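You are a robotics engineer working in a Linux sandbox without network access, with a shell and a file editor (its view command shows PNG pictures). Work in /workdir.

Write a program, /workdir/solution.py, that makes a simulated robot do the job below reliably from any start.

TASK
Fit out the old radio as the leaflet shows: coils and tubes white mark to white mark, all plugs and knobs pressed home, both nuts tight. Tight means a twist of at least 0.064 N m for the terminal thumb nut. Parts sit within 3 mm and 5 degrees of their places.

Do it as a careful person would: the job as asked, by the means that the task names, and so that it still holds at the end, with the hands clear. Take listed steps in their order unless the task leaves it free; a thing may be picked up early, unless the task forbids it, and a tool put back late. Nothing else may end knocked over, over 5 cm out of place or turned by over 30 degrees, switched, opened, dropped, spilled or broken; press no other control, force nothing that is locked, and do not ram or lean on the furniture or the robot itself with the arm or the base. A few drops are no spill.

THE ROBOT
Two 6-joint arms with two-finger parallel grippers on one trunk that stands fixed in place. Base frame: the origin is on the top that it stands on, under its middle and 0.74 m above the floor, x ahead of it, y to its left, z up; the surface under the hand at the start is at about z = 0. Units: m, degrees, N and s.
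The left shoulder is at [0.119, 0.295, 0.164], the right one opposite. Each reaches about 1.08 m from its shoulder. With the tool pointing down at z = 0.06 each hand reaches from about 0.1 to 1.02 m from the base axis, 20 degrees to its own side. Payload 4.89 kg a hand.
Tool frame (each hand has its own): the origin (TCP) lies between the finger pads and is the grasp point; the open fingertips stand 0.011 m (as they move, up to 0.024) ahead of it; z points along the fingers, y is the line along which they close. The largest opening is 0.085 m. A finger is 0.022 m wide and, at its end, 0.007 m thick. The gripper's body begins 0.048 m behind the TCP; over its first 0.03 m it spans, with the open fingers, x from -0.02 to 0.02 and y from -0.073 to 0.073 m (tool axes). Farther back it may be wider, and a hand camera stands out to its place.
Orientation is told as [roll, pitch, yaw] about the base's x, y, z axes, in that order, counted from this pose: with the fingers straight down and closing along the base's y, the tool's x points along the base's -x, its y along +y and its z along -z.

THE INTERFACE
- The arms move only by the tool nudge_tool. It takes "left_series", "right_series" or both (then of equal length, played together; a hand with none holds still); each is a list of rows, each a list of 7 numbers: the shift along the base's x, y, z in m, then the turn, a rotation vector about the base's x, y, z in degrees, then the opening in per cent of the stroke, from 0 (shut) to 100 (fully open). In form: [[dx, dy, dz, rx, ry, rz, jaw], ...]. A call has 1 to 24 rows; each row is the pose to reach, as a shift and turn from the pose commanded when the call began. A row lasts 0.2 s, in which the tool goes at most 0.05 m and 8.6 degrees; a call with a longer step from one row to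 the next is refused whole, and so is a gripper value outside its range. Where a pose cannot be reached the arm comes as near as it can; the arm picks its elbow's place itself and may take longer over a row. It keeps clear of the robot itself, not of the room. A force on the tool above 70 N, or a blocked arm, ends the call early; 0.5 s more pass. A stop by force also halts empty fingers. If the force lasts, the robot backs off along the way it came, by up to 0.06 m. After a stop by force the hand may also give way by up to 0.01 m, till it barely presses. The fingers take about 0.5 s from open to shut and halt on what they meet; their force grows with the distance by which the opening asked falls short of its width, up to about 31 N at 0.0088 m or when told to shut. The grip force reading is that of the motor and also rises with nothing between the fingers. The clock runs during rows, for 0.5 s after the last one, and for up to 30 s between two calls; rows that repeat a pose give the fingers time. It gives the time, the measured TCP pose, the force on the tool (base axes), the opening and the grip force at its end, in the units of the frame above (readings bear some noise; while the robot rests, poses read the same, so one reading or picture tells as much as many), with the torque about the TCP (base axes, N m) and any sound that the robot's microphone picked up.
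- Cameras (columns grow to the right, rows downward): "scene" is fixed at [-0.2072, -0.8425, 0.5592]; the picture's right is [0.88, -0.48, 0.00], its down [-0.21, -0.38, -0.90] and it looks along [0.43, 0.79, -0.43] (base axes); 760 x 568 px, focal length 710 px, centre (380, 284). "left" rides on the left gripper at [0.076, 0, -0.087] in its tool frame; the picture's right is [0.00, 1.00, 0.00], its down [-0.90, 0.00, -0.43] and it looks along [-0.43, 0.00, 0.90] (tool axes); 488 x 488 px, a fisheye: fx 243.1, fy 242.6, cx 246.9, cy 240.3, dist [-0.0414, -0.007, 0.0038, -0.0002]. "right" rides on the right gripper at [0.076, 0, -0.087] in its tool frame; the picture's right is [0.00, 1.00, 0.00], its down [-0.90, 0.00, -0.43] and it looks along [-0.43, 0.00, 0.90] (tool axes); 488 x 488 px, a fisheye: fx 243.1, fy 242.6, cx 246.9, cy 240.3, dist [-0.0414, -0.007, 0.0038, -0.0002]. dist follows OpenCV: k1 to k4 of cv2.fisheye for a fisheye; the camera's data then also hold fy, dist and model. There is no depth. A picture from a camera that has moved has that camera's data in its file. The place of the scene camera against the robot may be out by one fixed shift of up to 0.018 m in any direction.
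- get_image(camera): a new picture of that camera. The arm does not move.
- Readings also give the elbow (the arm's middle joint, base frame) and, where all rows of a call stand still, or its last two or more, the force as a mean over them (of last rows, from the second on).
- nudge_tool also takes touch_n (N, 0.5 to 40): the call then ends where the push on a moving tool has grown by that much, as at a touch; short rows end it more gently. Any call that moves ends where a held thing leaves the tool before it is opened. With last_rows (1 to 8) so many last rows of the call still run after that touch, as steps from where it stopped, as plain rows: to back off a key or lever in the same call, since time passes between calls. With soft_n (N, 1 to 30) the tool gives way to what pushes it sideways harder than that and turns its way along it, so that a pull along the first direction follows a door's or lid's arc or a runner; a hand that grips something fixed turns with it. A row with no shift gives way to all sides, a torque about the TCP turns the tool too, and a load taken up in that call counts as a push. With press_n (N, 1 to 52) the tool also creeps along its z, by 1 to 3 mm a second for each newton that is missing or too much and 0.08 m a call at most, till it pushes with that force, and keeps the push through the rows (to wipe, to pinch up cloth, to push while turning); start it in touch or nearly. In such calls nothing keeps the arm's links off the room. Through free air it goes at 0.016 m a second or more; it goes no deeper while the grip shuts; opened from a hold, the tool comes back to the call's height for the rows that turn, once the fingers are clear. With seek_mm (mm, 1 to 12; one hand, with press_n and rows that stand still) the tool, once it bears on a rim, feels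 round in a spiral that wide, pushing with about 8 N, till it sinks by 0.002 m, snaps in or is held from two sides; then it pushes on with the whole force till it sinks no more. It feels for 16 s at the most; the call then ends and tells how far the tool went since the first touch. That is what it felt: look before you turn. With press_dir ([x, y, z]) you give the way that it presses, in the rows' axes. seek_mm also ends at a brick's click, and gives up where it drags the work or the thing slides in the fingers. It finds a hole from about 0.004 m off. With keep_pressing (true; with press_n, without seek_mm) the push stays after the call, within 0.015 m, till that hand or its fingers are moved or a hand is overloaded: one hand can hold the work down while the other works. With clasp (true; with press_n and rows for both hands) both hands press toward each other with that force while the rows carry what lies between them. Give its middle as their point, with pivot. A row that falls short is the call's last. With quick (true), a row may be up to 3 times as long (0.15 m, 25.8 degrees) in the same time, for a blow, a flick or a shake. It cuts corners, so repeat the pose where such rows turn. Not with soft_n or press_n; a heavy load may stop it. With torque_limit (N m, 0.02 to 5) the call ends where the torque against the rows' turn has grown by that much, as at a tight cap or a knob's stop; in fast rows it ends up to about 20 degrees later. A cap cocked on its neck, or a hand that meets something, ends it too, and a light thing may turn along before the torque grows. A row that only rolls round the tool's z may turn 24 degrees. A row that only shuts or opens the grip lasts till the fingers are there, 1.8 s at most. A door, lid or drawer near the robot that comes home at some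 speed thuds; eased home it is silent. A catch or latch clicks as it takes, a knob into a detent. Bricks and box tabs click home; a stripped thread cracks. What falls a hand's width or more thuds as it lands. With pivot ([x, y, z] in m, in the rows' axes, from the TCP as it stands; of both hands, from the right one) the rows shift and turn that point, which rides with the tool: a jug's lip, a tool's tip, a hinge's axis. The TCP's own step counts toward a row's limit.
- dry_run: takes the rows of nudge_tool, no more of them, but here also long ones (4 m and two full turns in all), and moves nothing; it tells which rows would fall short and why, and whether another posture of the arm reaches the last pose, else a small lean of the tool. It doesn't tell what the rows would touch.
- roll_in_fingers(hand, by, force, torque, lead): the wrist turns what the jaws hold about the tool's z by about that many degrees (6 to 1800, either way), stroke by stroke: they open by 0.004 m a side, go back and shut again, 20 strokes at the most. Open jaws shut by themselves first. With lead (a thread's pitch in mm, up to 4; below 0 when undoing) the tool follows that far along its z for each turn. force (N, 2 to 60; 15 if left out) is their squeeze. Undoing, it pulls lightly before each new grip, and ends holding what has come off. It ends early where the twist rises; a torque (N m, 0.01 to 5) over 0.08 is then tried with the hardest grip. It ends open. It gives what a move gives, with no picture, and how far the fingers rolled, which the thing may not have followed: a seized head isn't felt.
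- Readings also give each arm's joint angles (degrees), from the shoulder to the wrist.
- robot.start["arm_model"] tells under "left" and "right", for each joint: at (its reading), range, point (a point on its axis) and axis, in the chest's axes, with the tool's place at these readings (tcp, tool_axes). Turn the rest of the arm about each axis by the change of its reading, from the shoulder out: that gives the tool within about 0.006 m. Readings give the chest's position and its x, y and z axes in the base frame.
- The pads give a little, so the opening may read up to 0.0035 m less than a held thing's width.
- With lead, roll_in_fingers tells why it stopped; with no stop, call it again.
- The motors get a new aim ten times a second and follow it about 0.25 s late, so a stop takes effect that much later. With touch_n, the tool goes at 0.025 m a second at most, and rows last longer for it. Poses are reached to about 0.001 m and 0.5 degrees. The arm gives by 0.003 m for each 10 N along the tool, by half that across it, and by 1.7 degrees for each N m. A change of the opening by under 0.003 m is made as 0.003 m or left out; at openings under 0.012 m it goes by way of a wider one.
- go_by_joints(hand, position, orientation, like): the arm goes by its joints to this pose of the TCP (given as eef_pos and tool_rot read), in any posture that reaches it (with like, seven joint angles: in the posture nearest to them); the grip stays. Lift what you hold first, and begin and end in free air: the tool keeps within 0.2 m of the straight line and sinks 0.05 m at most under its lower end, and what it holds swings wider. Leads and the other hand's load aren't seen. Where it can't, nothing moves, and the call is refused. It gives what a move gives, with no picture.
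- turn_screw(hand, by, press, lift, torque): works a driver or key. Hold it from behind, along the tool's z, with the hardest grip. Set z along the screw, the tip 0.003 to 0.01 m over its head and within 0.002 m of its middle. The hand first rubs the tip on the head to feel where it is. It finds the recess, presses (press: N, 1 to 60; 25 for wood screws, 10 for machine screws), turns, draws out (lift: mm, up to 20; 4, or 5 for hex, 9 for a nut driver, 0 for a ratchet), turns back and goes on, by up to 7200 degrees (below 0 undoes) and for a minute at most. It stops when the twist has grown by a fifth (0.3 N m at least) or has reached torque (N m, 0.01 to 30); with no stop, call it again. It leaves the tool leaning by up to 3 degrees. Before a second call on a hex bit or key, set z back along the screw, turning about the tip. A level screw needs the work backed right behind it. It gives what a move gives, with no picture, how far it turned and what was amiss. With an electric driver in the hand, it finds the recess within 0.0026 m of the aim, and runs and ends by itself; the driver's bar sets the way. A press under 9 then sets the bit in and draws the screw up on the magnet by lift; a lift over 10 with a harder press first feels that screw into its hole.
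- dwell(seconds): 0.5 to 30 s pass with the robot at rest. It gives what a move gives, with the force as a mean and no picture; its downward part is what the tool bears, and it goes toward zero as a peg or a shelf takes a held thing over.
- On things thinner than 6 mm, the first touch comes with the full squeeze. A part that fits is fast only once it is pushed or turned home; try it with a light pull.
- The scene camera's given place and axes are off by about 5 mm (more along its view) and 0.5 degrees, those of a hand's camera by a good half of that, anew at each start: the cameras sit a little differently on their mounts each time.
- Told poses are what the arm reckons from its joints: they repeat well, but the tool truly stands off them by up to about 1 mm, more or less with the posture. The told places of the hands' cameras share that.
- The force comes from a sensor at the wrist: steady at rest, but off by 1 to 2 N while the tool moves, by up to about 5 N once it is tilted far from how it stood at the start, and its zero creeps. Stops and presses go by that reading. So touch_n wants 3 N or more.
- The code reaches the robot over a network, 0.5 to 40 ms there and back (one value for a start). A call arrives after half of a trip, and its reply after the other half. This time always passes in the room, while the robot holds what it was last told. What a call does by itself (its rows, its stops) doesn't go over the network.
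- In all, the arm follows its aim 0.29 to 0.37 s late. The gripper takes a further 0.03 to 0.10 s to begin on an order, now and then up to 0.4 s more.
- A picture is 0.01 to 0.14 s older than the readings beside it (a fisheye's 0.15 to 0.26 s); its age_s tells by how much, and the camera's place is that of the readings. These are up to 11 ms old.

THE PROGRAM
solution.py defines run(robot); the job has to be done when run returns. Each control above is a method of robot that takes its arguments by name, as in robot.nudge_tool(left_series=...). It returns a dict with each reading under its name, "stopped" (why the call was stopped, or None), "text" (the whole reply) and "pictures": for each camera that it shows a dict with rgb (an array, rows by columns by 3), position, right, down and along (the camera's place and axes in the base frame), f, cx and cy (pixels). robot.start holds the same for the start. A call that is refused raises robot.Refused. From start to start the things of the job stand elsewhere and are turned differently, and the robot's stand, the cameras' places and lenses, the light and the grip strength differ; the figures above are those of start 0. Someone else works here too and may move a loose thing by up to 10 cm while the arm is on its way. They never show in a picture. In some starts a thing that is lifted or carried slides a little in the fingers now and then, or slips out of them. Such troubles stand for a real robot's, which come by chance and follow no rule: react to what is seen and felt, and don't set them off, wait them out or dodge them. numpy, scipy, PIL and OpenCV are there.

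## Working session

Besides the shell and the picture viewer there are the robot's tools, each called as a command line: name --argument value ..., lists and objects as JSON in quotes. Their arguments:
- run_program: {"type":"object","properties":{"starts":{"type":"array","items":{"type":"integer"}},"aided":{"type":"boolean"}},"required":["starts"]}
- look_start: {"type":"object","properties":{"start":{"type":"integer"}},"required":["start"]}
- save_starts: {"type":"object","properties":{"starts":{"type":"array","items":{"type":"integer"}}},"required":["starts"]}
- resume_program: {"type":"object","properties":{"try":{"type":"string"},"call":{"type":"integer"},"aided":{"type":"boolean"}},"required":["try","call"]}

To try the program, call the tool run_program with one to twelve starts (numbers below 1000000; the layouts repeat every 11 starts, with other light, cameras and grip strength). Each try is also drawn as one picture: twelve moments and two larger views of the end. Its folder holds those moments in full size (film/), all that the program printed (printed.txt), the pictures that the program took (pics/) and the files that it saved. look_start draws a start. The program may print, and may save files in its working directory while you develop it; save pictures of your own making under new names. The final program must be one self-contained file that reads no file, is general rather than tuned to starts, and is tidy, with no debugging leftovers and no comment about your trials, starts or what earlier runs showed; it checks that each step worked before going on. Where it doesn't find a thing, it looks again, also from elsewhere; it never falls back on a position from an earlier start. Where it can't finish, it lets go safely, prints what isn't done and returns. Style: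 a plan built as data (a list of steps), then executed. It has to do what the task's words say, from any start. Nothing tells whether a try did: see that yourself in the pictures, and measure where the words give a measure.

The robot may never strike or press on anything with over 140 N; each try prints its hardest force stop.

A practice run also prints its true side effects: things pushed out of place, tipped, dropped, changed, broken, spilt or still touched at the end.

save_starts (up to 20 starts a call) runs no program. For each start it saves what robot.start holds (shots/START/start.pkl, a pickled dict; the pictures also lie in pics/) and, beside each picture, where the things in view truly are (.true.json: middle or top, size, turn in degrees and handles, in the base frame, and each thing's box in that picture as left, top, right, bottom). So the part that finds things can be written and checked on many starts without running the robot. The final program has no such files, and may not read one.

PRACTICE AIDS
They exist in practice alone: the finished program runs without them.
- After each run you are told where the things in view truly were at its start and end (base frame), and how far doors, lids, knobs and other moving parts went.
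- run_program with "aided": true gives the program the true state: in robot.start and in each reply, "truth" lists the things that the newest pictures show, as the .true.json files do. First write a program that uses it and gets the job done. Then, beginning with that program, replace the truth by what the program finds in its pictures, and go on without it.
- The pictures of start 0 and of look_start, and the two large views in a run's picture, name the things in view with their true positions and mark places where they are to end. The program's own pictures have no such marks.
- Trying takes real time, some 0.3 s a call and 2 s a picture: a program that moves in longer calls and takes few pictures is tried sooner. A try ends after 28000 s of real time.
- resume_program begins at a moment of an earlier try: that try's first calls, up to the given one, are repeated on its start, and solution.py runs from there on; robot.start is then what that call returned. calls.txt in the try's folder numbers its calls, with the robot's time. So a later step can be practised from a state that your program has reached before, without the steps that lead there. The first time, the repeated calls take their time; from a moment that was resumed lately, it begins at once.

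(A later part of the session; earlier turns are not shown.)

```bash
cd /workdir; cat dev/d3_hands.py dev/d4_job.py
```

```text
# ---------------------------------------------------------------------------------------------
# Picking up, handing over and inspecting
# ---------------------------------------------------------------------------------------------

MEETINGS = list(itertools.product((0.2, 0.25), (0.33, 0.29, 0.37), (0, -0.06, 0.06), (45, 32, 58)))
LOOK_ROUND = (-150, -90, -30, 30, 90, 150)  # wrist angles at which a plug is shown to the other hand


@dataclass
class Hold:
    """A part in a hand: its pose in the tool frame, and what is to happen to it next."""
    hand: str
    kind: Kind
    grip: np.ndarray
    stage: str


def centred(grip):
    """Where a part ends up when the jaws close on it; its x axis then faces a hand that is beside it."""
    beside = abs(grip[2, 2]) < 0.75
    return frame(grip[:3, 3] * (1, 0, 1), grip[:3, 2] * (1, 0, 1), -Z if beside else X)


def viewpoint(kind, place):
    """From where the free hand looks at a plug's pins and base."""
    return backed(place @ side_grip(kind.base * MM), 0.04)


def find_mark(kind, grip, views, carrier):
    """The angle about a plug's axis at which its white mark is, or None.

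    Glare runs along the whole base, the mark only along its lower part.
    """
    angles = np.arange(0, 360, 2)
    out = np.stack([np.cos(np.radians(angles)), np.sin(np.radians(angles)), 0 * angles], -1)
    points = out[:, None] * kind.base / 2 * MM + np.array([5, 8, 11, 14, 18.5, 20, 21.5])[:, None] * Z * MM
    score = np.zeros(len(angles))
    for view in views:
        relative = inverse(view.place(carrier)) @ grip
        facing = (out * unit((inverse(relative)[:3, 3] - points[:, 2]) * (1, 1, 0))).sum(-1)
        white = view.sample(view.tone, view.pixels(apply(relative, points))).min(-1)
        contrast = np.clip(white[:, :4].min(1) - white[:, 4:].mean(1), 0, None)
        score += contrast * np.clip(3 * facing - 0.8, 0, 1)
    score = ndimage.uniform_filter1d(score, 11, mode="wrap")
    best = angles[score.argmax()]
    return float(best) if score.max() > 1 + 1.5 * score[abs(wrap(angles - best)) > 40].max() else None


class Handler:
    """Brings a part from the bench into a grip from above in which its pose is known."""

    def __init__(self, body, scene):
        self.body, self.scene = body, scene
        self.hold, self.last_seen = None, None
        self.suitable, self.failed = HANDS, []

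    def note(self, hand, kind, grip, stage):
        self.hold = Hold(hand, kind, grip, stage)
        self.body.load = {hand: kind.balls(grip), other(hand): None}

    def shut(self, hand, width):
        """Close the jaws on something of about that width; if there is nothing, open them again."""
        before = self.body.jaw[hand]
        self.body.grip(hand, 0)
        found = abs(self.body.gap(hand) - width) < 0.0055
        if not found:
            self.body.grip(hand, before)
        return found

    def let_go(self, spare=0.01):
        hand = self.hold.hand
        self.hold = self.body.load[hand] = None
        self.body.grip(hand, self.body.gap(hand) + spare)

    def notice_loss(self):
        if self.hold and self.body.gap(self.hold.hand) < 0.008:
            print(f"The {self.hold.kind.name} has slipped out of the {self.hold.hand} hand.")
            self.last_seen = self.body.tool(self.hold.hand)[:3, 3]
            self.let_go(0.02)

    def approach(self, grasp):
        """Hover over a part and look at it closely; returns the corrected grasp pose."""
        body, part, hand, tool = self.body, grasp.part, grasp.hand, grasp.tool
        body.jaw[hand] = grasp.width + grasp.spare
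        for _ in range(3):
            body.travel(hand, backed(tool, HOVER), [tool])
            before, self.last_seen = part.place, part.middle
            if not self.scene.confirm(part, self.scene.look(hand)):
                self.scene.forget(part)
                raise Trouble("it is no longer where it was seen")
            tool = part.place @ inverse(before) @ tool
            if body.leeway(hand, [backed(tool, HOVER), tool], body.jaw[hand], [part]) < -0.004:
                raise Trouble("there is no room for the fingers")
            if norm(part.middle - part.kind.middle(before)) < 0.003:
                return tool
        raise Trouble("its place is not clear")

    def pick(self, kind, wanted):
        body, scene = self.body, self.scene
        if scene.missing([kind]):
            scene.search(wanted, self.last_seen)
        grasp = best_grasp(body, [part for part in scene.loose if part.kind is kind], self.suitable, self.failed)
        if grasp is None:
            raise Trouble("it was not found" if scene.missing([kind]) else "it cannot be reached")
        self.failed.append(grasp)
        hand, part, tool = grasp.hand, grasp.part, self.approach(grasp)
        body.settle(hand, backed(tool, 0.045))
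        if body.feel(hand, tool) > 0.0025 or not self.shut(hand, grasp.width):
            body.glide(hand, backed(tool, HOVER))
            raise Trouble("the fingers missed it")
        scene.forget(part)
        stage = "lay down" if not grasp.direct else "hand over" if kind.base else "fit"
        self.note(hand, kind, centred(inverse(body.tool(hand)) @ part.place), stage)
        lifted = shifted(tool, HOVER * Z)
        if body.leeway(hand, [tool, lifted], grasp.width) < -0.002:
            lifted = backed(tool, HOVER)
        body.glide(hand, lifted, 0.08)
        self.notice_loss()

    def lay_down(self):
        """Lay the held part on a free spot of the mat."""
        body, hold = self.body, self.hold
        hand, kind, here = hold.hand, hold.kind, body.tool(hold.hand)
        options = []
        for x, y in itertools.product(np.arange(0.2, 0.48, 0.03), np.arange(-0.51, 0.5, 0.03)):
            space = body.room.gap(np.array([[[x, y, 0.02, 0.055]]]))[0]
            for angle in range(0, 360, 45) if space > -0.01 else ():
                place = kind.resting(np.array([x, y]), angle)
                tool = (place if kind.base else spun(place, angle)) @ inverse(hold.grip)
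                shift, swing = apart(here, tool)
                options.append((shift + swing / 1000 - 15 * space, place, tool))
        for _, place, tool in sorted(options, key=lambda option: option[0]):
            again = place @ (side_grip(kind.base * MM) if kind.base else top_grip(kind))
            if all(max(body.leeway(h, [shifted(at, HOVER * Z), at], 0.055) for h in hands) > 0.009
                   for hands, at in (([hand], tool), (self.suitable, again))):
                break
        else:
            raise Trouble("there is no free spot to lay it down")
        body.travel(hand, shifted(tool, HOVER * Z), [tool])
        body.glide(hand, shifted(tool, 0.03 * Z))
        body.feel(hand, shifted(tool, -0.003 * Z), 4, 0.015)
        self.let_go(0.016)
        self.scene.add(Part(kind, place))
        body.glide(hand, shifted(tool, HOVER * Z))

    def meeting(self, kind, top_hand, base_grip=None):
        """A pose for a plug between the hands: one comes from its top, the other from its +x side."""
        body, base_hand = self.body, other(top_hand)
        for height, x, y, rise in MEETINGS:
            axis = turn(X * rise) @ Y * (1, 1 if top_hand == "left" else -1, 1)
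            place = frame((x, y, height), axis, Z)
            top, looking = place @ top_grip(kind), viewpoint(kind, place)
            giving = looking if base_grip is None else place @ inverse(base_grip)
            ways = [(top_hand, [backed(top, 0.09), top]), (base_hand, [giving, backed(giving, 0.04)]),
                    (base_hand, [looking, backed(looking, 0.05)])]
            if all(body.leeway(hand, poses, STROKE) > 0.006 for hand, poses in ways):
                return place
        raise Trouble("the hands find no place to meet")

    def hand_over(self):
        """The other hand takes the plug by its top."""
        body, scene, hold = self.body, self.scene, self.hold
        giver, taker, kind = hold.hand, other(hold.hand), hold.kind
        place = self.meeting(kind, taker, hold.grip)
        body.travel(giver, place @ inverse(hold.grip))
        body.jaw[taker] = kind.width * MM + 0.022
        body.travel(taker, backed(place @ top_grip(kind), 0.09), alone=False)
        grip, support = self.refit([scene.look(giver), scene.look(taker)], [0.005, 0.001, 0.005, 1, 8, 0])
        if support < 0.25:
            hold.stage = "lay down"
            raise Trouble("it does not lie in the fingers as it should")
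        place = body.tool(giver) @ grip
        tool = place @ top_grip(kind)
        body.glide(taker, backed(tool, 0.06))
        if body.feel(taker, tool, 7) > 0.004 or not self.shut(taker, kind.width * MM):
            body.glide(taker, backed(tool, 0.09))
            raise Trouble("the other hand missed it")
        self.note(taker, kind, centred(inverse(body.tool(taker)) @ place), "inspect")
        body.grip(giver, 0.058)
        body.glide(giver, backed(body.aim[giver], 0.04))

    def refit(self, views, sigma):
        """The held part's pose in the tool frame as the views show it, and the support for that."""
        hold = self.hold
        return fit(hold.kind.shape, hold.grip, views, sigma, (9, 6, 4, 3, 2, 1.5), hold.hand)[:2]

    def present(self):
        """Hold the plug in front of the free hand's camera."""
        body, hand, kind = self.body, self.hold.hand, self.hold.kind
        place = frame(*(body.tool(hand) @ self.hold.grip)[:3, [3, 2]].T, Z)
        if place[2, 2] > 0.9 or body.leeway(other(hand), [viewpoint(kind, place)], STROKE) < 0:
            place = self.meeting(kind, hand)
            body.travel(hand, place @ top_grip(kind))
        body.jaw[other(hand)] = STROKE
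        body.travel(other(hand), viewpoint(kind, place), alone=False)

    def inspect(self):
        """Turn the plug before the free hand's camera to find its pose and its white mark."""
        body, hold = self.body, self.hold
        hand, kind, views = hold.hand, hold.kind, []
        self.present()
        for angle in LOOK_ROUND:
            body.spin(hand, (angle - body.joints(hand)[5]) * body.arms[hand].mirror[1])
            views.append(self.scene.look(other(hand)))
        body.glide(other(hand), backed(body.aim[other(hand)], 0.05))
        slack = [0.0015] * 3 + [0.1] * 3
        grip = fit(kind.shape, hold.grip, views, [0.003, 0.003, 0.004, 4, 4, 0], (8, 5, 3, 2, 1.5), hand, slack)[0]
        angle = find_mark(kind, grip, views, hand)
        if angle is None:
            raise Trouble("its white mark was not found")
        grip, support, _ = fit(keyed(kind.shape), spun(grip, angle), views, [0.001, 0.001, 0.001, 1, 1, 5],
                               (3, 2, 1.5, 1.5), hand, slack)
        if support < 0.3:
            raise Trouble("its pose in the fingers is not clear")
        self.note(hand, kind, grip, "fit")

    def hand_back(self):
        """The free hand takes the plug by its base again, turned so that the next grip will differ."""
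        body, hold = self.body, self.hold
        giver, taker, kind = hold.hand, other(hold.hand), hold.kind
        self.present()
        here = body.tool(giver)
        swing = heading(here[:3, :3].T @ body.tool(taker)[:3, 2]) + 60
        wrist = body.joints(giver)[5]
        body.spin(giver, (wrap(wrist + swing * body.arms[giver].mirror[1]) - wrist) * body.arms[giver].mirror[1])
        place = frame(*(body.tool(giver) @ hold.grip)[:3, [3, 2]].T, Z)
        tool = place @ side_grip(kind.base * MM)
        body.grip(taker, 0.055)
        if body.feel(taker, tool, 7) > 0.004 or not self.shut(taker, kind.base * MM):
            body.glide(taker, backed(tool, 0.06))
            raise Trouble("the other hand missed it")
        self.note(taker, kind, centred(inverse(body.tool(taker)) @ place), "hand over")
        body.grip(giver, 0.058)
        body.glide(giver, backed(body.aim[giver], 0.09))


# ---------------------------------------------------------------------------------------------
# The job
# ---------------------------------------------------------------------------------------------

PUSH, FIRM_PUSH = 26, 34  # newtons, with the part in the fingers and with the shut fingers on its top
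TWIST, PITCH = 0.1, 0.8  # for the thumb nuts: N m and mm
ABOVE = 0.055
ATTEMPTS = 8


@dataclass(eq=False)
class Step:
    """A part of this kind is to be fastened at `seat`, which is given in the radio's frame."""
    name: str
    kind: Kind
    seat: np.ndarray
    fasten: str


def plug_step(kind, socket):
    seat = pose(np.array((*SOCKETS[socket], SOCKET_TOP)) * MM, turn(Z * -90))
    return Step(f"{kind.name} in socket {socket + 1}", kind, seat, "push")


def knob_step(kind, shaft):
    at, _, top = DRUMS[shaft]
    return Step(f"{kind.name} on shaft {shaft + 1}", kind, pose(np.array((*at, top + 2.5)) * MM), "push")


def nut_step(post):
    seat = pose(np.array((*POSTS[post], COLLAR_TOP)) * MM)
    return Step(f"thumb nut on terminal {post + 1}", THUMB_NUT, seat, "screw")


PLAN = [
    plug_step(GREEN_COIL, 0),
    plug_step(RED_COIL, 2),
    plug_step(DETECTOR, 3),
    plug_step(AMPLIFIER, 1),
    plug_step(AMPLIFIER, 4),
    plug_step(AMPLIFIER, 5),
    knob_step(TUNING_DIAL, 0),
    knob_step(TUNING_DIAL, 1),
    knob_step(FILAMENT_KNOB, 2),
    nut_step(0),
    nut_step(1),
]


class Job:
    """Works through the steps of a plan, checking each one and trying again where it has to."""

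    def __init__(self, robot, plan):
        self.body = Body(robot, Room())
        self.scene = Scene(self.body)
        self.handler = Handler(self.body, self.scene)
        self.to_do = list(plan)

    def wanted(self):
        return [step.kind for step in self.to_do]

    def seat_options(self, step, hand, grip, yaws):
        """The turns of a part about its seat that the hand has room for, best first, each with its way."""
        options = []
        for yaw in yaws:
            tool = self.scene.radio @ spun(step.seat, yaw) @ inverse(grip)
            way = [shifted(tool, ABOVE * Z), tool]
            way += [spun(tool, swing) for swing in (-125, 0, 125)] if step.fasten == "screw" else []
            leeway = self.body.leeway(hand, way, step.kind.width * MM + 0.01, ["radio"])
            if leeway > -0.003:
                options.append((apart(self.body.aim[hand], tool)[1] - 20000 * min(leeway, 0.015), yaw, way))
        return [option[1:] for option in sorted(options, key=lambda option: option[0])]

    def fetch(self, step):
        """Pick up a part for the step. A plug is picked up by the hand that will not fit it."""
        grip = inverse(top_grip(step.kind))
        fitters = [hand for hand in HANDS if len(self.seat_options(step, hand, grip, range(0, 360, 15))) > 2]
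        self.handler.suitable = [other(hand) if step.kind.base else hand for hand in fitters] or HANDS
        self.handler.pick(step.kind, self.wanted())

    def fit(self, step):
        """Carry the held part over its seat, look, and fasten it there."""
        body, scene, hold = self.body, self.scene, self.handler.hold
        options = self.seat_options(step, hold.hand, hold.grip, [0] if step.kind.base else range(0, 360, 15))
        if not options:
            hold.stage = "hand back" if step.kind.base else "lay down"
            return
        yaw, way = options[0]
        body.travel(hold.hand, way[0], way[1:])
        view = scene.look(hold.hand)
        if not scene.refit_radio(view):
            scene.find_radio()
            raise Trouble("the radio is not where it was seen")
        if not step.kind.base:
            grip, support = self.handler.refit([view], [0.002, 0.0002, 0.001, 0, 2, 0])
            if support > 0.3 and apart(grip, hold.grip)[0] > 0.0012:
                hold.grip = grip
        tool = scene.radio @ spun(step.seat, yaw) @ inverse(hold.grip)
        getattr(self, step.fasten)(step, hold.hand, tool)
        scene.add(Part(step.kind, scene.radio @ step.seat), scene.fitted)
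        self.to_do.remove(step)

    def push(self, step, hand, tool):
        """Push a plug or a knob home; `tool` is where the hand is when it is."""
        body = self.body
        body.settle(hand, shifted(tool, 0.018 * Z))
        body.heard = ""
        body.feel(hand, tool, 5, 0.01)
        left = body.press(hand, PUSH, seek_mm=3)[2, 3] - tool[2, 3]
        home = "snap" in body.heard and left < 0.002
        if not home and left > 0.009:
            body.glide(hand, shifted(tool, ABOVE * Z), 0.05)
            self.handler.hold.stage = "inspect" if step.kind.base else "fit"
            raise Trouble("it does not go in")
        self.handler.let_go()
        body.glide(hand, shifted(body.aim[hand], HOVER * Z))
        if not home:
            self.press_top(step, hand)

    def press_top(self, step, hand):
        """Press a part that stands in its seat home with the shut fingers."""
        body = self.body
        top = apply(self.scene.radio @ step.seat, Z * (step.kind.length + finger_reach(0)))
        tool = frame(top, -Z, body.aim[hand][:3, 0])
        body.glide(hand, shifted(tool, 0.03 * Z))
        body.grip(hand, 0)
        body.feel(hand, shifted(tool, -0.004 * Z), 5, 0.015)
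        left = body.press(hand, FIRM_PUSH)[2, 3] - top[2]
        body.glide(hand, shifted(tool, 0.03 * Z))
        if abs(left) > 0.003:
            raise Trouble("it is not home")

    def screw(self, step, hand, tool):
        """Set a nut on its post and turn it till it is tight."""
        body = self.body
        body.settle(hand, shifted(tool, 0.016 * Z))
        left = body.feel(hand, tool, 4, 0.008)
        if left > 0.0095:
            left = body.press(hand, 8, seek_mm=3)[2, 3] - tool[2, 3]
        if not 0.003 < left < 0.0095:
            body.glide(hand, shifted(tool, ABOVE * Z), 0.05)
            raise Trouble("it does not go on the post")
        self.handler.hold = body.load[hand] = None
        for _ in range(3):
            body.call("roll_in_fingers", hand=hand, by=1800, lead=PITCH, torque=TWIST)
            body.aim[hand], body.jaw[hand] = body.tool(hand), body.gap(hand)
            if body.state["fingers rolled"] < 1750:
                break
        body.glide(hand, shifted(body.aim[hand], HOVER * Z))

    def advance(self, step):
        """Do the next thing that the step needs."""
        handler = self.handler
        if not self.scene.surveyed:
            self.scene.survey(self.wanted())
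        elif handler.hold is None:
            self.fetch(step)
        elif handler.hold.stage == "fit":
            self.fit(step)
        else:
            getattr(handler, handler.hold.stage.replace(" ", "_"))()

    def carry_out(self, step):
        """Returns whether the step was done."""
        setbacks, self.handler.failed = 0, []
        for _ in range(6 * ATTEMPTS):
            try:
                self.advance(step)
            except Trouble as trouble:
                print(f"{step.name}: {trouble}")
                setbacks += 1
                self.handler.notice_loss()
            if step not in self.to_do or setbacks == ATTEMPTS:
                break
        return step not in self.to_do

    def clear_away(self):
        """Lay down what is still held and raise both hands."""
        handler = self.handler
        for _ in range(4):
            try:
                if handler.hold and handler.hold.kind.base and handler.hold.stage in ("inspect", "fit", "hand back"):
                    handler.hand_back()
                if handler.hold:
                    handler.lay_down()
                for hand in HANDS:
                    self.body.park(hand)
                return
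            except Trouble as trouble:
                print(f"Clearing away: {trouble}")
                handler.notice_loss()


def run(robot):
    job = Job(robot, PLAN)
    for step in PLAN:
        if not job.carry_out(step):
            break
    job.clear_away()
    for step in job.to_do:
        print(f"Not done: {step.name}")
    if not job.to_do:
        print("The radio is fitted out.")
```

```bash
cd /workdir; cat dev/h_log.py dev/x_util.py dev/dv.py dev/lg.sh dev/pushes.py dev/ed.py dev/mont.py
```

```text
import sys, os, traceback
LOG=open('log.txt','w',buffering=1); STATE={}
def log(*a): print(*a,file=LOG)
def chain(n=2):
    f=sys._getframe(n); out=[]
    while f and f.f_code.co_name!='carry_out' and len(out)<9:
        if f.f_code.co_name not in ('call','follow','advance','<listcomp>','run','run0','wrapped','slide','<module>'): out.append(f.f_code.co_name)
        f=f.f_back
    return '.'.join(out[::-1])
def r1(v,k=1): return np.round(np.array(v,float),k).tolist()
class Proxy:
    def __init__(s,robot): s.robot=robot; s.n=0; s.start=robot.start; s.Refused=robot.Refused; s.truth=robot.start.get('truth'); s.t0=time.time()
    def __getattr__(s,name):
        def wrapped(**kw):
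            r=getattr(s.robot,name)(**kw); s.n+=1; c=chain(); job=STATE.get('job')
            if name=='get_image':
                h=kw['camera']; b=job.body; pic=dict(r['pictures'][h]); pic['rgb']=cv2.imencode('.png',np.asarray(pic['rgb'],np.uint8))[1]
                hold=job.handler.hold; sc=job.scene
                os.makedirs('v',exist_ok=True)
                pickle.dump({'pic':pic,'hand':h,'tool':{k:b.tool(k) for k in HANDS},'gap':{k:b.gap(k) for k in HANDS},'joints':{k:b.joints(k) for k in HANDS},'truth':r.get('truth'),'tag':c,'mounts':dict(sc.mounts),'mats':dict(sc.mats),'radio':sc.radio,'holder':sc.holder,
                  'hold':hold and (hold.hand,hold.kind.name,hold.grip,hold.stage),'loose':[(p.kind.name,p.place) for p in sc.loose],'fitted':[(p.kind.name,p.place) for p in sc.fitted]},open(f'v/{s.n:04d}.pkl','wb'))
                s.truth=r.get('truth'); log(s.n,c,'IMG',h); return r
            h=kw.get('hand') or ('left' if 'left_series' in kw else 'right')
            o={k:v for k,v in kw.items() if not k.endswith('series') and k!='hand'}
            ex={k:v for k,v in r.items() if k not in ('text','pictures','truth','stopped') and not k.startswith(('left_','right_','chest','time','stopped in')) and 'allow a turn' not in k and v is not None}
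            notes=[l for l in r['text'].split('\n') if not l.startswith(('left_','right_','chest','time','stopped in','heard','truth')) and 'allow a turn' not in l]
            log(s.n,c,h[0],f"t={r['time_s']}",r1(np.array(r[h+'_eef_pos'])*1000),r[h+'_tool_rot'],'F',r[h+'_force'],'g',round(r[h+'_finger_gap']*1000,1),r[h+'_grip_force'],o or '',('STOP '+r['stopped'][:110]) if r['stopped'] else '',r.get('heard') or '',' | '.join(notes)[:500])
            return r
        return wrapped
_fit=fit
def fit(shape,place,views,sigma,*a,**k):
    r=_fit(shape,place,views,sigma,*a,**k); c=chain()
    if 'find_parts' not in c and 'find_board' not in c:
        d=inverse(place)@r[0]; log('   fit',c,f'sup {r[1]:.2f}','d',r1(d[:3,3]*1000),r1(turn_vector(d[:3,:3])),'cam',r1(r[2]*[1e3,1e3,1e3,1,1,1],2) if abs(r[2]).max()>1e-7 else '')
    return r
_carry=Job.carry_out
def carry_out(self,step):
    log('=====',step.name,'wall',round(time.time()-self.body.robot.t0)); return _carry(self,step)
Job.carry_out=carry_out
_init=Job.__init__
def init(self,robot,plan): _init(self,robot,plan); STATE['job']=self
Job.__init__=init
_print=print
def print(*a,**k):
    if 'file' not in k: _print('!!',*a,file=LOG)
    _print(*a,**k)
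_approach=Handler.approach
def approach(self,g):
    log('   grasp',g.part.kind.name,g.hand,'direct' if g.direct else 'INDIRECT','at',r1(g.part.middle*1000),'tilt',round(angle_between(g.tool[:3,2],-Z)),'w',round(g.width*1000,1),'spare',g.spare); return _approach(self,g)
Handler.approach=approach
_note=Handler.note
def note(self,hand,kind,grip,stage):
    log('   hold',hand,kind.name,stage,r1(grip[:3,3]*1000),'axis',r1(grip[:3,2],3),'x',round(heading(grip[:3,0]),1)); _note(self,hand,kind,grip,stage)
Handler.note=note
for _n in ('push','screw'):
    def _w(f):
        def wrapped(self,step,hand,tool): log('   home tool',r1(tool[:3,3]*1000)); return f(self,step,hand,tool)
        return wrapped
    setattr(Job,_n,_w(getattr(Job,_n)))
run0=run
def run(robot):
    p=Proxy(robot)
    try: run0(p)
    except Exception: log(traceback.format_exc()); raise
    _print('wall',round(time.time()-p.t0),'sim',STATE['job'].body.state['time_s'],'calls',p.n)

import pickle, time
def truth_room(robot):
    room=Room(); things={}
    for t in robot.start['truth']:
        things.setdefault(t['name'],[])
        if not any(u['centre']==t['centre'] for u in things[t['name']]): things[t['name']].append(t)
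    for n,ts in things.items():
        for i,t in enumerate(ts):
            c=np.array(t['centre']); R=turn(Z*t['yaw']); s=np.array(t['size'])
            if n=='leaflet':
                T=pose((c[0],c[1],0),R)@pose((0,-0.0965,0),turn(X*60))
                room.solids[n]=[Solid(T@pose((0,0.153,-0.04)),(0.21,0.153,0.04))]
            elif t['tilt']>45:
                room.solids[f'{n}{i}']=[Solid(pose(c,R@turn(X*90)),s/2,True)]
            else: room.solids[f'{n}{i}']=[Solid(pose(c,R),s/2)]
    return room,things
def snap(b,h,name,**extra):
    b.rest(h,1)
    r=b.robot.get_image(camera=h)
    pickle.dump({'pic':r['pictures'][h],'hand':h,'tool':{k:b.tool(k) for k in HANDS},'gap':{k:b.gap(k) for k in HANDS},'truth':r.get('truth'),**extra},open(f'{name}.pkl','wb'))
    return r
def viewing(target,dist,az,tilt,roll=0):
    """tool pose whose camera looks at target; az: where the camera stands, tilt from vertical"""
    back=turn(Z*az)@turn(Y*tilt)@Z
    cam=frame(np.asarray(target)+back*dist,-back,turn(Z*az)@-Y)
    cam=spun(cam,roll)@pose(axes=turn(X*-10))
    return cam@inverse(CAMERA_MOUNT)
def show(b,h,tag=''):
    s=b.state; d,a=apart(b.aim[h],b.tool(h))
    print(tag,h,'t',s['time_s'],'pos',s[h+'_eef_pos'],'rot',s[h+'_tool_rot'],'F',s[h+'_force'],'T',s[h+'_wrist_torque'],'gap',s[h+'_finger_gap'],s[h+'_grip_force'],'err',((b.tool(h)-b.aim[h])[:3,3]*1000).round(1),round(a,2),(s['stopped'] or '')[:50],flush=True)
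def look(b,h,mounts,name=None,**extra):
    r=b.robot.get_image(camera=h); pic=r['pictures'][h]
    tools={k:b.tool(k) for k in HANDS}
    if name: pickle.dump({'pic':pic,'hand':h,'tool':tools,'gap':{k:b.gap(k) for k in HANDS},'joints':{k:b.joints(k) for k in HANDS},'truth':r.get('truth'),**extra},open(f'{name}.pkl','wb'))
    balls=np.vstack([np.concatenate(b.arms[k].balls(b.joints(k),b.gap(k)),1)[0] for k in HANDS])
    v=View(pic,h,tools,balls,mounts); v.truth=r.get('truth'); return v
def extra(b):
    print('   ',{k:v for k,v in b.state.items() if k not in ('text','pictures','truth') and not k.startswith(('left_','right_','chest','time')) and 'allow a turn' not in k and v is not None},flush=True)
import sys,glob,os,pickle,time; sys.path.insert(0,'/workdir/dev')
from mont import load,mont
exec(''.join(open(f).read() for f in sorted(glob.glob('/workdir/dev/[a-d]_*.py')+glob.glob('/workdir/dev/[a-d][0-9]_*.py'),key=lambda f:os.path.basename(f).replace('_','0'))))
np.set_printoptions(suppress=True,linewidth=200,precision=4)
START=pickle.load(open('/workdir/shots/0/start.pkl','rb')); ARMS={h:Arm(h,START) for h in HANDS}
def mounts6():
    G=pickle.load(open('/workdir/dev/G6.pkl','rb'))
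    return {h:CAMERA_MOUNT@pose(np.array([G[h+k] for k in 'xyz'])/1000,turn([G[h+k] for k in 'abc'])) for h in HANDS}
def loadview(f,mounts):
    D=pickle.load(open(f,'rb'))
    balls=[]
    for h in HANDS:
        q=D['joints'][h] if 'joints' in D else ARMS[h].solve(D['tool'][h])
        if q is not None: balls.append(np.concatenate(ARMS[h].balls(q,D['gap'][h]),1)[0])
    v=View(D['pic'],D['hand'],D['tool'],np.vstack(balls),mounts); v.D=D; v.name=os.path.basename(f)[:-4]
    return v
def draw(v,items,carrier=None,scale=4,half=60,centre=None,mask=False,gain=1.0):
    cam=inverse(v.place(carrier)); o=np.clip(v.rgb[...,::-1]*gain,0,255).astype(np.uint8).copy()
    if mask: o[v.depth<5]=o[v.depth<5]//2+np.array([70,0,0],np.uint8)
    o=cv2.resize(o,None,fx=scale,fy=scale,interpolation=cv2.INTER_CUBIC); c=None
    for shape,T in items:
        rel=cam@T; e=shape.edges(inverse(rel)[:3,3]); L=apply(rel,e[:,:3]); ok=v.sees(L); uv=v.pixels(L)
        if c is None: c=(uv.min(0)+uv.max(0))/2
        for u,k in zip(uv,ok): cv2.circle(o,tuple(np.round(((u+0.5)*scale-0.5)*16).astype(int)),12,(255,255,0) if k else (255,0,255),-1,cv2.LINE_AA,4)
    if half is None: return o
    c=np.clip(c if centre is None else centre,half,487-half); x,y=(np.array(c)*scale).astype(int); h=int(half*scale)
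    return o[y-h:y+h,x-h:x+h]
#!/bin/bash
# lg.sh run from to
awk -v a=$2 -v b=$3 '/^[0-9]+ /{n=$1} n>=a&&n<=b' /workdir/runs/$1/log.txt | grep -v -E 'look.rest|inspect.spin|inspect.look' | sed -e 's/approach.approach/approach/; s/fetch.pick/pick/; s/STOP stopped in row/STOP/; s/(\(left\|right\) hand)//; s/the force on the tool changed by as much as was asked.*/touch/; s/; the commanded pose is now th[a-z ]*//; s/head pan, tilt: [^]]*]//' | cut -c1-${4:-250}
import re,sys,glob,numpy as np
for d in sorted(glob.glob(f'/workdir/runs/{sys.argv[1]}_*')):
    step=''; out=[]
    for l in open(d+'/log.txt'):
        if l.startswith('====='): step=l.split()[1][:3]+l.split()[-3]
        m=re.search(r'home tool \[(.*)\]',l)
        if m: home=np.array(eval(m.group(1)))
        m=re.match(r'(\d+) (\S+) ([lr]) t=\S+ (\[.*?\]) (\[.*?\]) F (\[.*?\]) g (\S+) (\S+)',l)
        if m and re.search(r'(push|screw)\.feel$',m.group(2)):
            p=np.array(eval(m.group(4)))-home; out.append(f'| {step} {p[2]:.1f}')
        if m and re.search(r'push\.press\.rest$',m.group(2)):
            p=np.array(eval(m.group(4)))-home; out.append(f'>{p[2]:.1f}({np.hypot(*p[:2]):.1f}){"" if " snap" in l else " NOSNAP g"+m.group(7)}')
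        if m and 'press_top' in m.group(2) and ' snap' in l: out.append('topsnap')
        if m and 'press_top.press.rest' in m.group(2): out.append('TOP')
    print(d[-3:],*out)
def sub(f,a,b):
    s=open(f).read(); assert s.count(a)==1,(f,a,s.count(a)); open(f,'w').write(s.replace(a,b))
import sys,pickle,cv2,numpy as np
def load(f):
    if f.endswith('.pkl'):
        d=pickle.load(open(f,'rb')); p=d['pic'] if 'pic' in d else d
        return cv2.cvtColor(np.asarray(p['rgb']),cv2.COLOR_RGB2BGR)
    return cv2.imread(f)
def mont(ims,cols,out,scale=1):
    ims=[cv2.resize(i,None,fx=scale,fy=scale,interpolation=cv2.INTER_CUBIC) if scale!=1 else i for i in ims]
    h=max(i.shape[0] for i in ims); w=max(i.shape[1] for i in ims)
    ims=[cv2.copyMakeBorder(i,0,h-i.shape[0],0,w-i.shape[1],cv2.BORDER_CONSTANT) for i in ims]
    while len(ims)%cols: ims.append(np.zeros_like(ims[0]))
    cv2.imwrite(out,np.vstack([np.hstack(ims[i:i+cols]) for i in range(0,len(ims),cols)]))
if __name__=='__main__':
    out,cols,scale=sys.argv[1],int(sys.argv[2]),float(sys.argv[3])
    mont([load(f) for f in sys.argv[4:]],cols,out,scale)
```

```bash
cd /workdir; python3 dev/pushes.py 012; for s in 22 23 24 25 26 27 28 29 30 31 32; do echo == $s; grep '^!!' runs/012_start$s/log.txt | cut -c1-150 | uniq -c; done
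```

```text
t22 | gre1 11.4 >0.4(0.9) | red3 7.6 >2.7(2.5) NOSNAP g34.8 topsnap TOP | det4 9.5 >-0.4(1.4) | amp2 12.4 >0.5(0.8) | amp5 12.0 >5.1(3.7) NOSNAP g35.2 topsnap TOP | amp6 11.4 >-0.4(1.4) | tun1 0.8 >-0.8(1.0) | tun2 8.9 >-1.0(0.3) | fil3 9.5 >-0.7(1.3) | thu1 4.5 | thu2 7.8
t23 | gre1 12.2 >-0.4(0.4) | red3 12.2 >0.0(1.1) | det4 11.7 >-0.2(1.1) | amp2 12.6 >1.0(0.8) | amp5 12.0 >0.1(0.9) | amp6 12.0 >0.7(0.8) | tun1 0.5 >-2.7(0.2) | tun2 0.6 >-5.4(1.4) | fil3 9.9 >-1.0(0.7) | thu1 4.8 | thu2 4.2
t24 | gre1 10.1 >2.8(0.2) TOP | red3 13.7 >2.2(0.3) TOP | det4 9.7 >2.6(2.7) TOP | amp2 14.2 >8.5(5.1) NOSNAP g35.1 TOP | amp2 16.3 >0.7(13.1) NOSNAP g34.7 TOP | amp2 6.4 >-15.3(1.7) NOSNAP g35.1 TOP
t25 | gre1 12.5 >1.5(0.3) | red3 12.4 >0.8(0.7) | det4 10.2 >0.7(0.8) | amp2 12.4 >1.5(1.0) | amp5 13.4 >2.2(0.4) TOP | amp6 13.2 >2.0(3.6) TOP | tun1 0.9 >-0.2(0.1) | tun2 1.2 >-0.5(0.4) | fil3 1.3 >1.3(0.9) NOSNAP g24.1 topsnap TOP | thu1 4.9 | thu2 4.6
t26 | gre1 12.6 >1.3(1.5) | red3 12.6 >1.6(3.2) | det4 12.0 >0.5(2.1) | amp2 14.3 >1.3(1.2) | amp5 14.1 >1.2(0.8) | amp6 12.9 >5.8(2.7) NOSNAP g35.1 topsnap TOP | tun1 1.8 >0.4(0.2) | tun2 1.8 >0.3(0.4) | fil3 1.9 >0.7(0.1) | thu1 5.5 | thu2 5.4
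t27 | gre1 12.3 >0.5(0.3) | red3 7.3 >2.5(2.2) NOSNAP g35.3 topsnap TOP | det4 12.9 >-0.1(1.7) | amp2 13.1 >1.0(1.7) | amp5 12.5 >1.6(3.1) | amp6 12.5 >0.1(0.2) | tun1 0.6 >-0.4(0.1) | tun2 1.0 >-3.5(0.9) | fil3 0.6 >-0.8(0.6) | thu1 4.5 | thu2 7.6
t28 | gre1 12.8 >1.0(2.0) | red3 14.0 >1.5(0.8) | det4 12.1 >0.6(1.7) | amp2 9.2 >4.8(1.6) NOSNAP g35.2 topsnap TOP | amp5 11.9 >2.0(0.7) | amp6 13.2 >2.1(0.4) TOP | tun1 1.2 >1.0(0.5) NOSNAP g33.6 topsnap TOP | tun2 1.7 >0.2(0.4) | fil3 1.7 >0.3(0.5) | thu1 8.5 | thu2 5.5
t29 | gre1 11.9 >0.5(0.0) | red3 10.5 >0.6(0.8) | det4 12.0 >3.4(4.1) NOSNAP g35.3 TOP
t30 | gre1 15.0 >6.5(3.9) NOSNAP g34.8 topsnap TOP | red3 12.6 >1.0(0.5) | det4 12.8 >12.6(3.8) NOSNAP g34.8 | det4 11.8 >0.3(0.5) | amp2 12.4 >4.8(4.3) NOSNAP g35.1 TOP
t31 | gre1 12.3 >1.2(2.2) | red3 11.4 >1.1(0.5) | det4 12.5 >1.2(0.9) | amp2 12.5 >2.1(0.9) TOP | amp5 11.5 >2.4(1.2) TOP | amp6 11.8 >2.0(0.5) | tun1 1.6 >0.1(0.5) | tun2 10.0 >0.0(0.5) | fil3 1.2 >0.1(0.4) | thu1 5.1 | thu2 5.0
t32
== 22
      1 !! The radio is fitted out.
== 23
      1 !! tuning dial on shaft 2: the right hand fell short of its aim
      1 !! The radio is fitted out.
== 24
      2 !! amplifier tube in socket 2: it is not home
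      1 !! amplifier tube in socket 2: the left hand was stopped in row 2 (left hand): the force on the tool passed its limit at 96 N (the readings are from a
      1 !! amplifier tube in socket 2: it is not home
      4 !! amplifier tube in socket 2: the right arm finds no free way to [ 0.289 -0.331  0.095]
      4 !! Clearing away: the right arm finds no free way to [ 0.289 -0.331  0.095]
      1 !! Not done: amplifier tube in socket 2
      1 !! Not done: amplifier tube in socket 5
      1 !! Not done: amplifier tube in socket 6
      1 !! Not done: tuning dial on shaft 1
      1 !! Not done: tuning dial on shaft 2
      1 !! Not done: filament knob on shaft 3
      1 !! Not done: thumb nut on terminal 1
      1 !! Not done: thumb nut on terminal 2
== 25
      1 !! The radio is fitted out.
== 26
      3 !! amplifier tube in socket 5: the fingers missed it
      4 !! amplifier tube in socket 6: the fingers missed it
      1 !! The radio is fitted out.
== 27
      4 !! amplifier tube in socket 6: the fingers missed it
      1 !! amplifier tube in socket 6: there is no room for the fingers
      1 !! amplifier tube in socket 6: the fingers missed it
      1 !! The radio is fitted out.
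== 28
      1 !! filament knob on shaft 3: the fingers missed it
      1 !! filament knob on shaft 3: it is no longer where it was seen
      1 !! The radio is fitted out.
== 29
      1 !! detector tube in socket 4: it is not home
      7 !! detector tube in socket 4: it was not found
      1 !! Not done: detector tube in socket 4
      1 !! Not done: amplifier tube in socket 2
      1 !! Not done: amplifier tube in socket 5
      1 !! Not done: amplifier tube in socket 6
      1 !! Not done: tuning dial on shaft 1
      1 !! Not done: tuning dial on shaft 2
      1 !! Not done: filament knob on shaft 3
      1 !! Not done: thumb nut on terminal 1
      1 !! Not done: thumb nut on terminal 2
== 30
      1 !! detector tube in socket 4: it does not go in
      1 !! amplifier tube in socket 2: it is not home
      1 !! amplifier tube in socket 2: the right hand was stopped in row 2 (right hand): the force on the tool passed its limit at 78 N (the readings are from
      1 !! amplifier tube in socket 2: the right hand was stopped in row 2 (right hand): the force on the tool passed its limit at 79 N (the readings are from
      1 !! amplifier tube in socket 2: the right hand was stopped in row 2 (right hand): the force on the tool passed its limit at 78 N (the readings are from
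      1 !! amplifier tube in socket 2: the right hand was stopped in row 2 (right hand): the force on the tool passed its limit at 79 N (the readings are from
      1 !! amplifier tube in socket 2: the right hand was stopped in row 2 (right hand): the force on the tool passed its limit at 80 N (the readings are from
      1 !! amplifier tube in socket 2: the right hand was stopped in row 2 (right hand): the force on the tool passed its limit at 78 N (the readings are from
      1 !! amplifier tube in socket 2: the right hand was stopped in row 2 (right hand): the force on the tool passed its limit at 80 N (the readings are from
      4 !! Clearing away: the other hand missed it
      1 !! Not done: amplifier tube in socket 2
      1 !! Not done: amplifier tube in socket 5
      1 !! Not done: amplifier tube in socket 6
      1 !! Not done: tuning dial on shaft 1
      1 !! Not done: tuning dial on shaft 2
      1 !! Not done: filament knob on shaft 3
      1 !! Not done: thumb nut on terminal 1
      1 !! Not done: thumb nut on terminal 2
== 31
      1 !! amplifier tube in socket 6: the left arm was stopped in row 2 (left hand): the force on the tool passed its limit at 70 N (the readings are from af
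      1 !! The radio is fitted out.
== 32
      8 !! green coil in socket 1: the other hand missed it
      1 !! Not done: green coil in socket 1
      1 !! Not done: red coil in socket 3
      1 !! Not done: detector tube in socket 4
      1 !! Not done: amplifier tube in socket 2
      1 !! Not done: amplifier tube in socket 5
      1 !! Not done: amplifier tube in socket 6
      1 !! Not done: tuning dial on shaft 1
      1 !! Not done: tuning dial on shaft 2
      1 !! Not done: filament knob on shaft 3
      1 !! Not done: thumb nut on terminal 1
      1 !! Not done: thumb nut on terminal 2
```

View /workdir/start0/pics/000_scene.png

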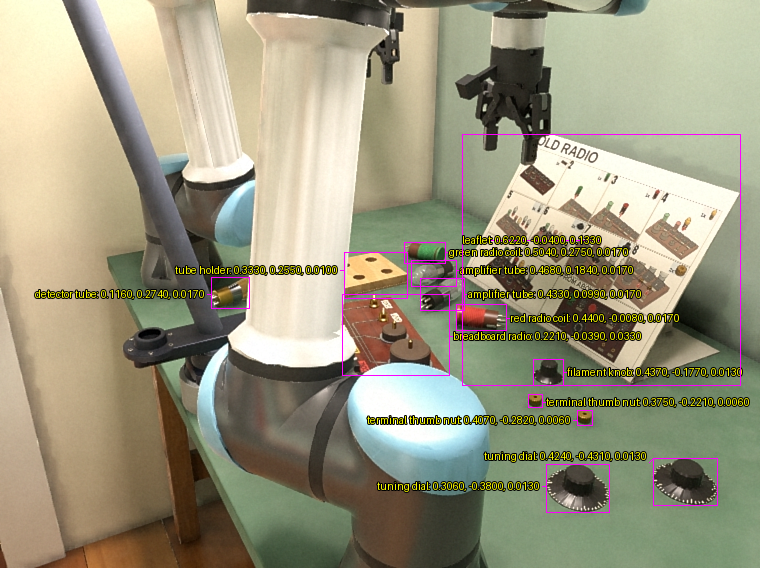

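```bash
cd /workdir; grep -n '=====' runs/012_start22/log.txt; grep -n -A22 '===== thumb nut on terminal 1' runs/012_start22/log.txt | cut -c1-420; ls runs/012_start22 | head -20; tail -30 runs/012_start22/printed.txt | cut -c1-300
```

```text
1:===== green coil in socket 1 wall 0
113:===== red coil in socket 3 wall 383
181:===== detector tube in socket 4 wall 571
244:===== amplifier tube in socket 2 wall 688
304:===== amplifier tube in socket 5 wall 836
371:===== amplifier tube in socket 6 wall 1058
436:===== tuning dial on shaft 1 wall 1246
461:===== tuning dial on shaft 2 wall 1299
485:===== filament knob on shaft 3 wall 1354
510:===== thumb nut on terminal 1 wall 1404
533:===== thumb nut on terminal 2 wall 1550
510:===== thumb nut on terminal 1 wall 1404
511-   grasp thumb nut right direct at [375.4, -220.9, 5.6] tilt 0 w 18.0 spare 0.016
512-421 fetch.pick.approach.approach.travel.drive r t=596.3 [375.5, -221.3, 92.3] [-0.1, -0.3, 105.0] F [1.9, 0.6, -0.9] g 34.0 0.0    
513-422 fetch.pick.approach.approach.look.rest r t=597.1 [375.4, -221.1, 92.4] [-0.1, -0.1, 105.0] F [1.5, 0.6, -1.0] g 34.0 0.0    
514-423 fetch.pick.approach.approach.look IMG right
515-   fit fetch.pick.approach.approach.confirm.fit_resting sup 0.76 d [-0.6, 0.4, -0.0] [0.0, 0.0, 0.0] cam 
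516-424 fetch.pick.settle.glide r t=598.1 [375.2, -220.7, 72.5] [-0.1, -0.1, 105.0] F [0.9, 0.7, -0.1] g 34.0 0.1    
517-425 fetch.pick.settle.glide r t=599.0 [374.8, -219.9, 70.3] [-0.1, -0.1, 105.0] F [0.7, 0.3, -0.8] g 34.0 0.0    
518-426 fetch.pick.feel r t=601.4 [374.5, -220.6, 25.9] [-0.1, -0.1, 105.0] F [1.3, 0.1, -1.5] g 34.0 0.1 {'touch_n': 6}   
519-427 fetch.pick.shut.grip.rest r t=602.8 [374.5, -220.6, 25.9] [-0.1, -0.1, 105.0] F [1.5, 0.5, -1.7] g 17.5 32.5    
520-   hold right thumb nut fit [0.0, -0.0, 25.8] axis [-0.002, -0.0, -1.0] x 0.0
521-428 fetch.pick.glide r t=604.4 [374.1, -220.7, 90.0] [-0.1, -0.1, 105.0] F [1.7, -0.1, -1.7] g 17.5 32.7    
522-429 fit.travel.drive r t=607.0 [287.0, 49.5, 117.4] [0.0, 0.0, 94.1] F [1.7, 0.0, -1.2] g 17.5 32.6    
523-430 fit.look.rest r t=607.8 [286.8, 48.8, 117.9] [0.0, 0.0, 94.1] F [1.4, 0.1, -1.2] g 17.5 33.0    
524-431 fit.look IMG right
525-   fit fit.refit_radio sup 0.80 d [0.1, 0.2, 0.1] [-0.0, 0.0, -0.0] cam 
526-   fit fit.refit sup 0.67 d [-0.6, -0.0, -0.0] [0.0, 0.0, 0.0] cam 
527-   home tool [287.1, 49.6, 63.4]
528-432 fit.screw.settle.glide r t=608.9 [287.0, 49.1, 79.3] [0.0, 0.0, 94.1] F [1.6, -0.1, -1.0] g 17.5 32.6    
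529-433 fit.screw.settle.glide r t=609.7 [286.8, 50.0, 79.3] [0.0, 0.0, 94.1] F [1.5, -0.1, -1.1] g 17.5 32.4    
530-434 fit.screw.feel r t=612.1 [287.4, 49.7, 67.9] [0.0, 0.0, 93.6] F [2.0, -0.9, -0.2] g 16.8 32.9 {'touch_n': 4} STOP stopped in row 9 (right hand): the force on the tool changed by as much as was asked; the commanded pose now l  
531-435 fit.screw r t=673.0 [287.1, 49.5, 65.2] [0.5, -0.4, -106.6] F [1.4, 0.3, -0.8] g 26.0 0.1 {'by': 1800, 'lead': 0.8, 'torque': 0.1}   fingers rolled: 1100.0 | strokes: 7
532-436 fit.screw.glide r t=674.4 [286.8, 49.2, 130.5] [0.5, -0.3, -106.6] F [1.5, -0.5, -1.5] g 26.0 0.0    
calls.txt
film
film.png
log.txt
pics
printed.txt
solution.py
v
The radio is fitted out.
wall 1722 sim 760.8 calls 453
```

```bash
cd /workdir; grep -h roll_in runs/012_*/calls.txt | head -3 | cut -c1-300; grep -h "'by'" runs/012_*/log.txt | cut -c1-420 | head -20; grep -h -i "roll" runs/00[2-9]*/printed.txt runs/01[01]*/printed.txt | cut -c1-400 | head
```

```text
435 673.0 s roll_in_fingers
450 754.5 s roll_in_fingers
446 693.9 s roll_in_fingers
435 fit.screw r t=673.0 [287.1, 49.5, 65.2] [0.5, -0.4, -106.6] F [1.4, 0.3, -0.8] g 26.0 0.1 {'by': 1800, 'lead': 0.8, 'torque': 0.1}   fingers rolled: 1100.0 | strokes: 7
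450 fit.screw r t=754.5 [296.9, 99.0, 68.5] [0.0, 0.0, -96.1] F [1.0, -0.3, -1.2] g 27.5 0.0 {'by': 1800, 'lead': 0.8, 'torque': 0.1}   fingers rolled: 1000.0 | strokes: 7
446 fit.screw r t=693.9 [399.9, -121.5, 65.7] [-0.7, 0.1, -122.5] F [0.9, 0.2, 0.0] g 26.8 0.0 {'by': 1800, 'lead': 0.8, 'torque': 0.1}   fingers rolled: 1010.0 | strokes: 7
463 fit.screw l t=781.0 [448.2, -132.0, 65.1] [0.6, -0.4, 162.4] F [-0.5, 0.2, 0.2] g 26.0 0.1 {'by': 1800, 'lead': 0.8, 'torque': 0.1}   fingers rolled: 1040.0 | strokes: 7
449 fit.screw r t=704.2 [457.4, 84.0, 65.0] [-0.9, -0.1, -116.0] F [-0.5, -0.1, 0.5] g 27.1 0.1 {'by': 1800, 'lead': 0.8, 'torque': 0.1}   fingers rolled: 1070.0 | strokes: 7
480 fit.screw l t=817.2 [463.1, 133.5, 64.1] [0.1, 0.8, -171.5] F [-2.2, -0.4, -0.3] g 25.7 0.1 {'by': 1800, 'lead': 0.8, 'torque': 0.1}   fingers rolled: 1050.0 | strokes: 7
510 fit.screw r t=820.9 [448.4, 150.2, 65.3] [-0.7, -0.7, -108.3] F [0.8, 0.3, 0.9] g 27.6 0.1 {'by': 1800, 'lead': 0.8, 'torque': 0.1}   head pan, tilt: [10.5, 61.8] | fingers rolled: 1100.0 | strokes: 7
525 fit.screw r t=903.0 [446.3, 200.2, 65.7] [-0.1, -0.7, -107.9] F [0.5, 0.8, 1.0] g 26.8 0.0 {'by': 1800, 'lead': 0.8, 'torque': 0.1}   head pan, tilt: [10.5, 61.8] | fingers rolled: 1010.0 | strokes: 7
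507 fit.screw r t=846.1 [214.7, -190.4, 63.9] [-0.7, 0.3, -125.3] F [-0.3, -0.1, 0.0] g 26.9 0.0 {'by': 1800, 'lead': 0.8, 'torque': 0.1}   fingers rolled: 1070.0 | strokes: 7
524 fit.screw l t=935.6 [215.3, -240.3, 68.2] [0.0, -0.7, 139.9] F [0.3, -0.2, 0.8] g 25.9 0.1 {'by': 1800, 'lead': 0.8, 'torque': 0.1}   fingers rolled: 1090.0 | strokes: 7
461 fit.screw r t=731.3 [244.0, -75.3, 67.8] [-0.1, -0.8, -107.9] F [0.0, 0.7, -0.1] g 26.8 0.1 {'by': 1800, 'lead': 0.8, 'torque': 0.1}   fingers rolled: 1010.0 | strokes: 7
475 fit.screw r t=813.0 [245.6, -125.1, 63.9] [0.4, -0.2, -112.6] F [0.1, 0.8, -0.9] g 25.6 0.0 {'by': 1800, 'lead': 0.8, 'torque': 0.1}   fingers rolled: 1000.0 | strokes: 7
442 fit.screw l t=692.4 [258.9, -147.4, 65.3] [0.6, 0.2, 148.0] F [0.2, 0.3, 1.1] g 27.5 0.0 {'by': 1800, 'lead': 0.8, 'torque': 0.1}   stops so far: 1, the hardest at 70 N | fingers rolled: 1080.0 | strokes: 7
460 fit.screw r t=783.5 [256.7, -198.0, 64.5] [-0.2, 0.4, -127.1] F [0.7, -0.7, 0.2] g 26.8 0.0 {'by': 1800, 'lead': 0.8, 'torque': 0.1}   stops so far: 1, the hardest at 70 N | fingers rolled: 1010.0 | strokes: 7
rolled d=[ 1.  -0.1  7.1] None right t 110.5 pos [0.2445, -0.0754, 0.0698] rot [-0.1, 0.1, -0.1] F [-0.2, 0.0, 0.0] T [-0.02, -0.02, -0.02] gap 0.0279 0.2 err [ 1.2 -0.6 -0.4] 0.46 
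    {'fingers rolled': 360.0, 'strokes': 4}
rolled d=[0.7 0.1 5.3] None right t 159.7 pos [0.2442, -0.0752, 0.068] rot [-0.6, 0.6, -0.1] F [-0.1, -0.7, -0.3] T [0.08, 0.0, -0.03] gap 0.0258 0.2 err [-0.3  0.2 -1.8] 0.71 
    {'fingers rolled': 720.0, 'strokes': 6}
rolled d=[0.9 0.2 2.5] None right t 208.5 pos [0.2444, -0.0751, 0.0652] rot [-0.8, 0.7, -0.9] F [-0.4, 0.1, -0.1] T [-0.02, -0.06, -0.01] gap 0.0258 0.1 err [ 0.2  0.1 -2.8] 0.83 
    {'fingers rolled': 721.0, 'strokes': 6}
```

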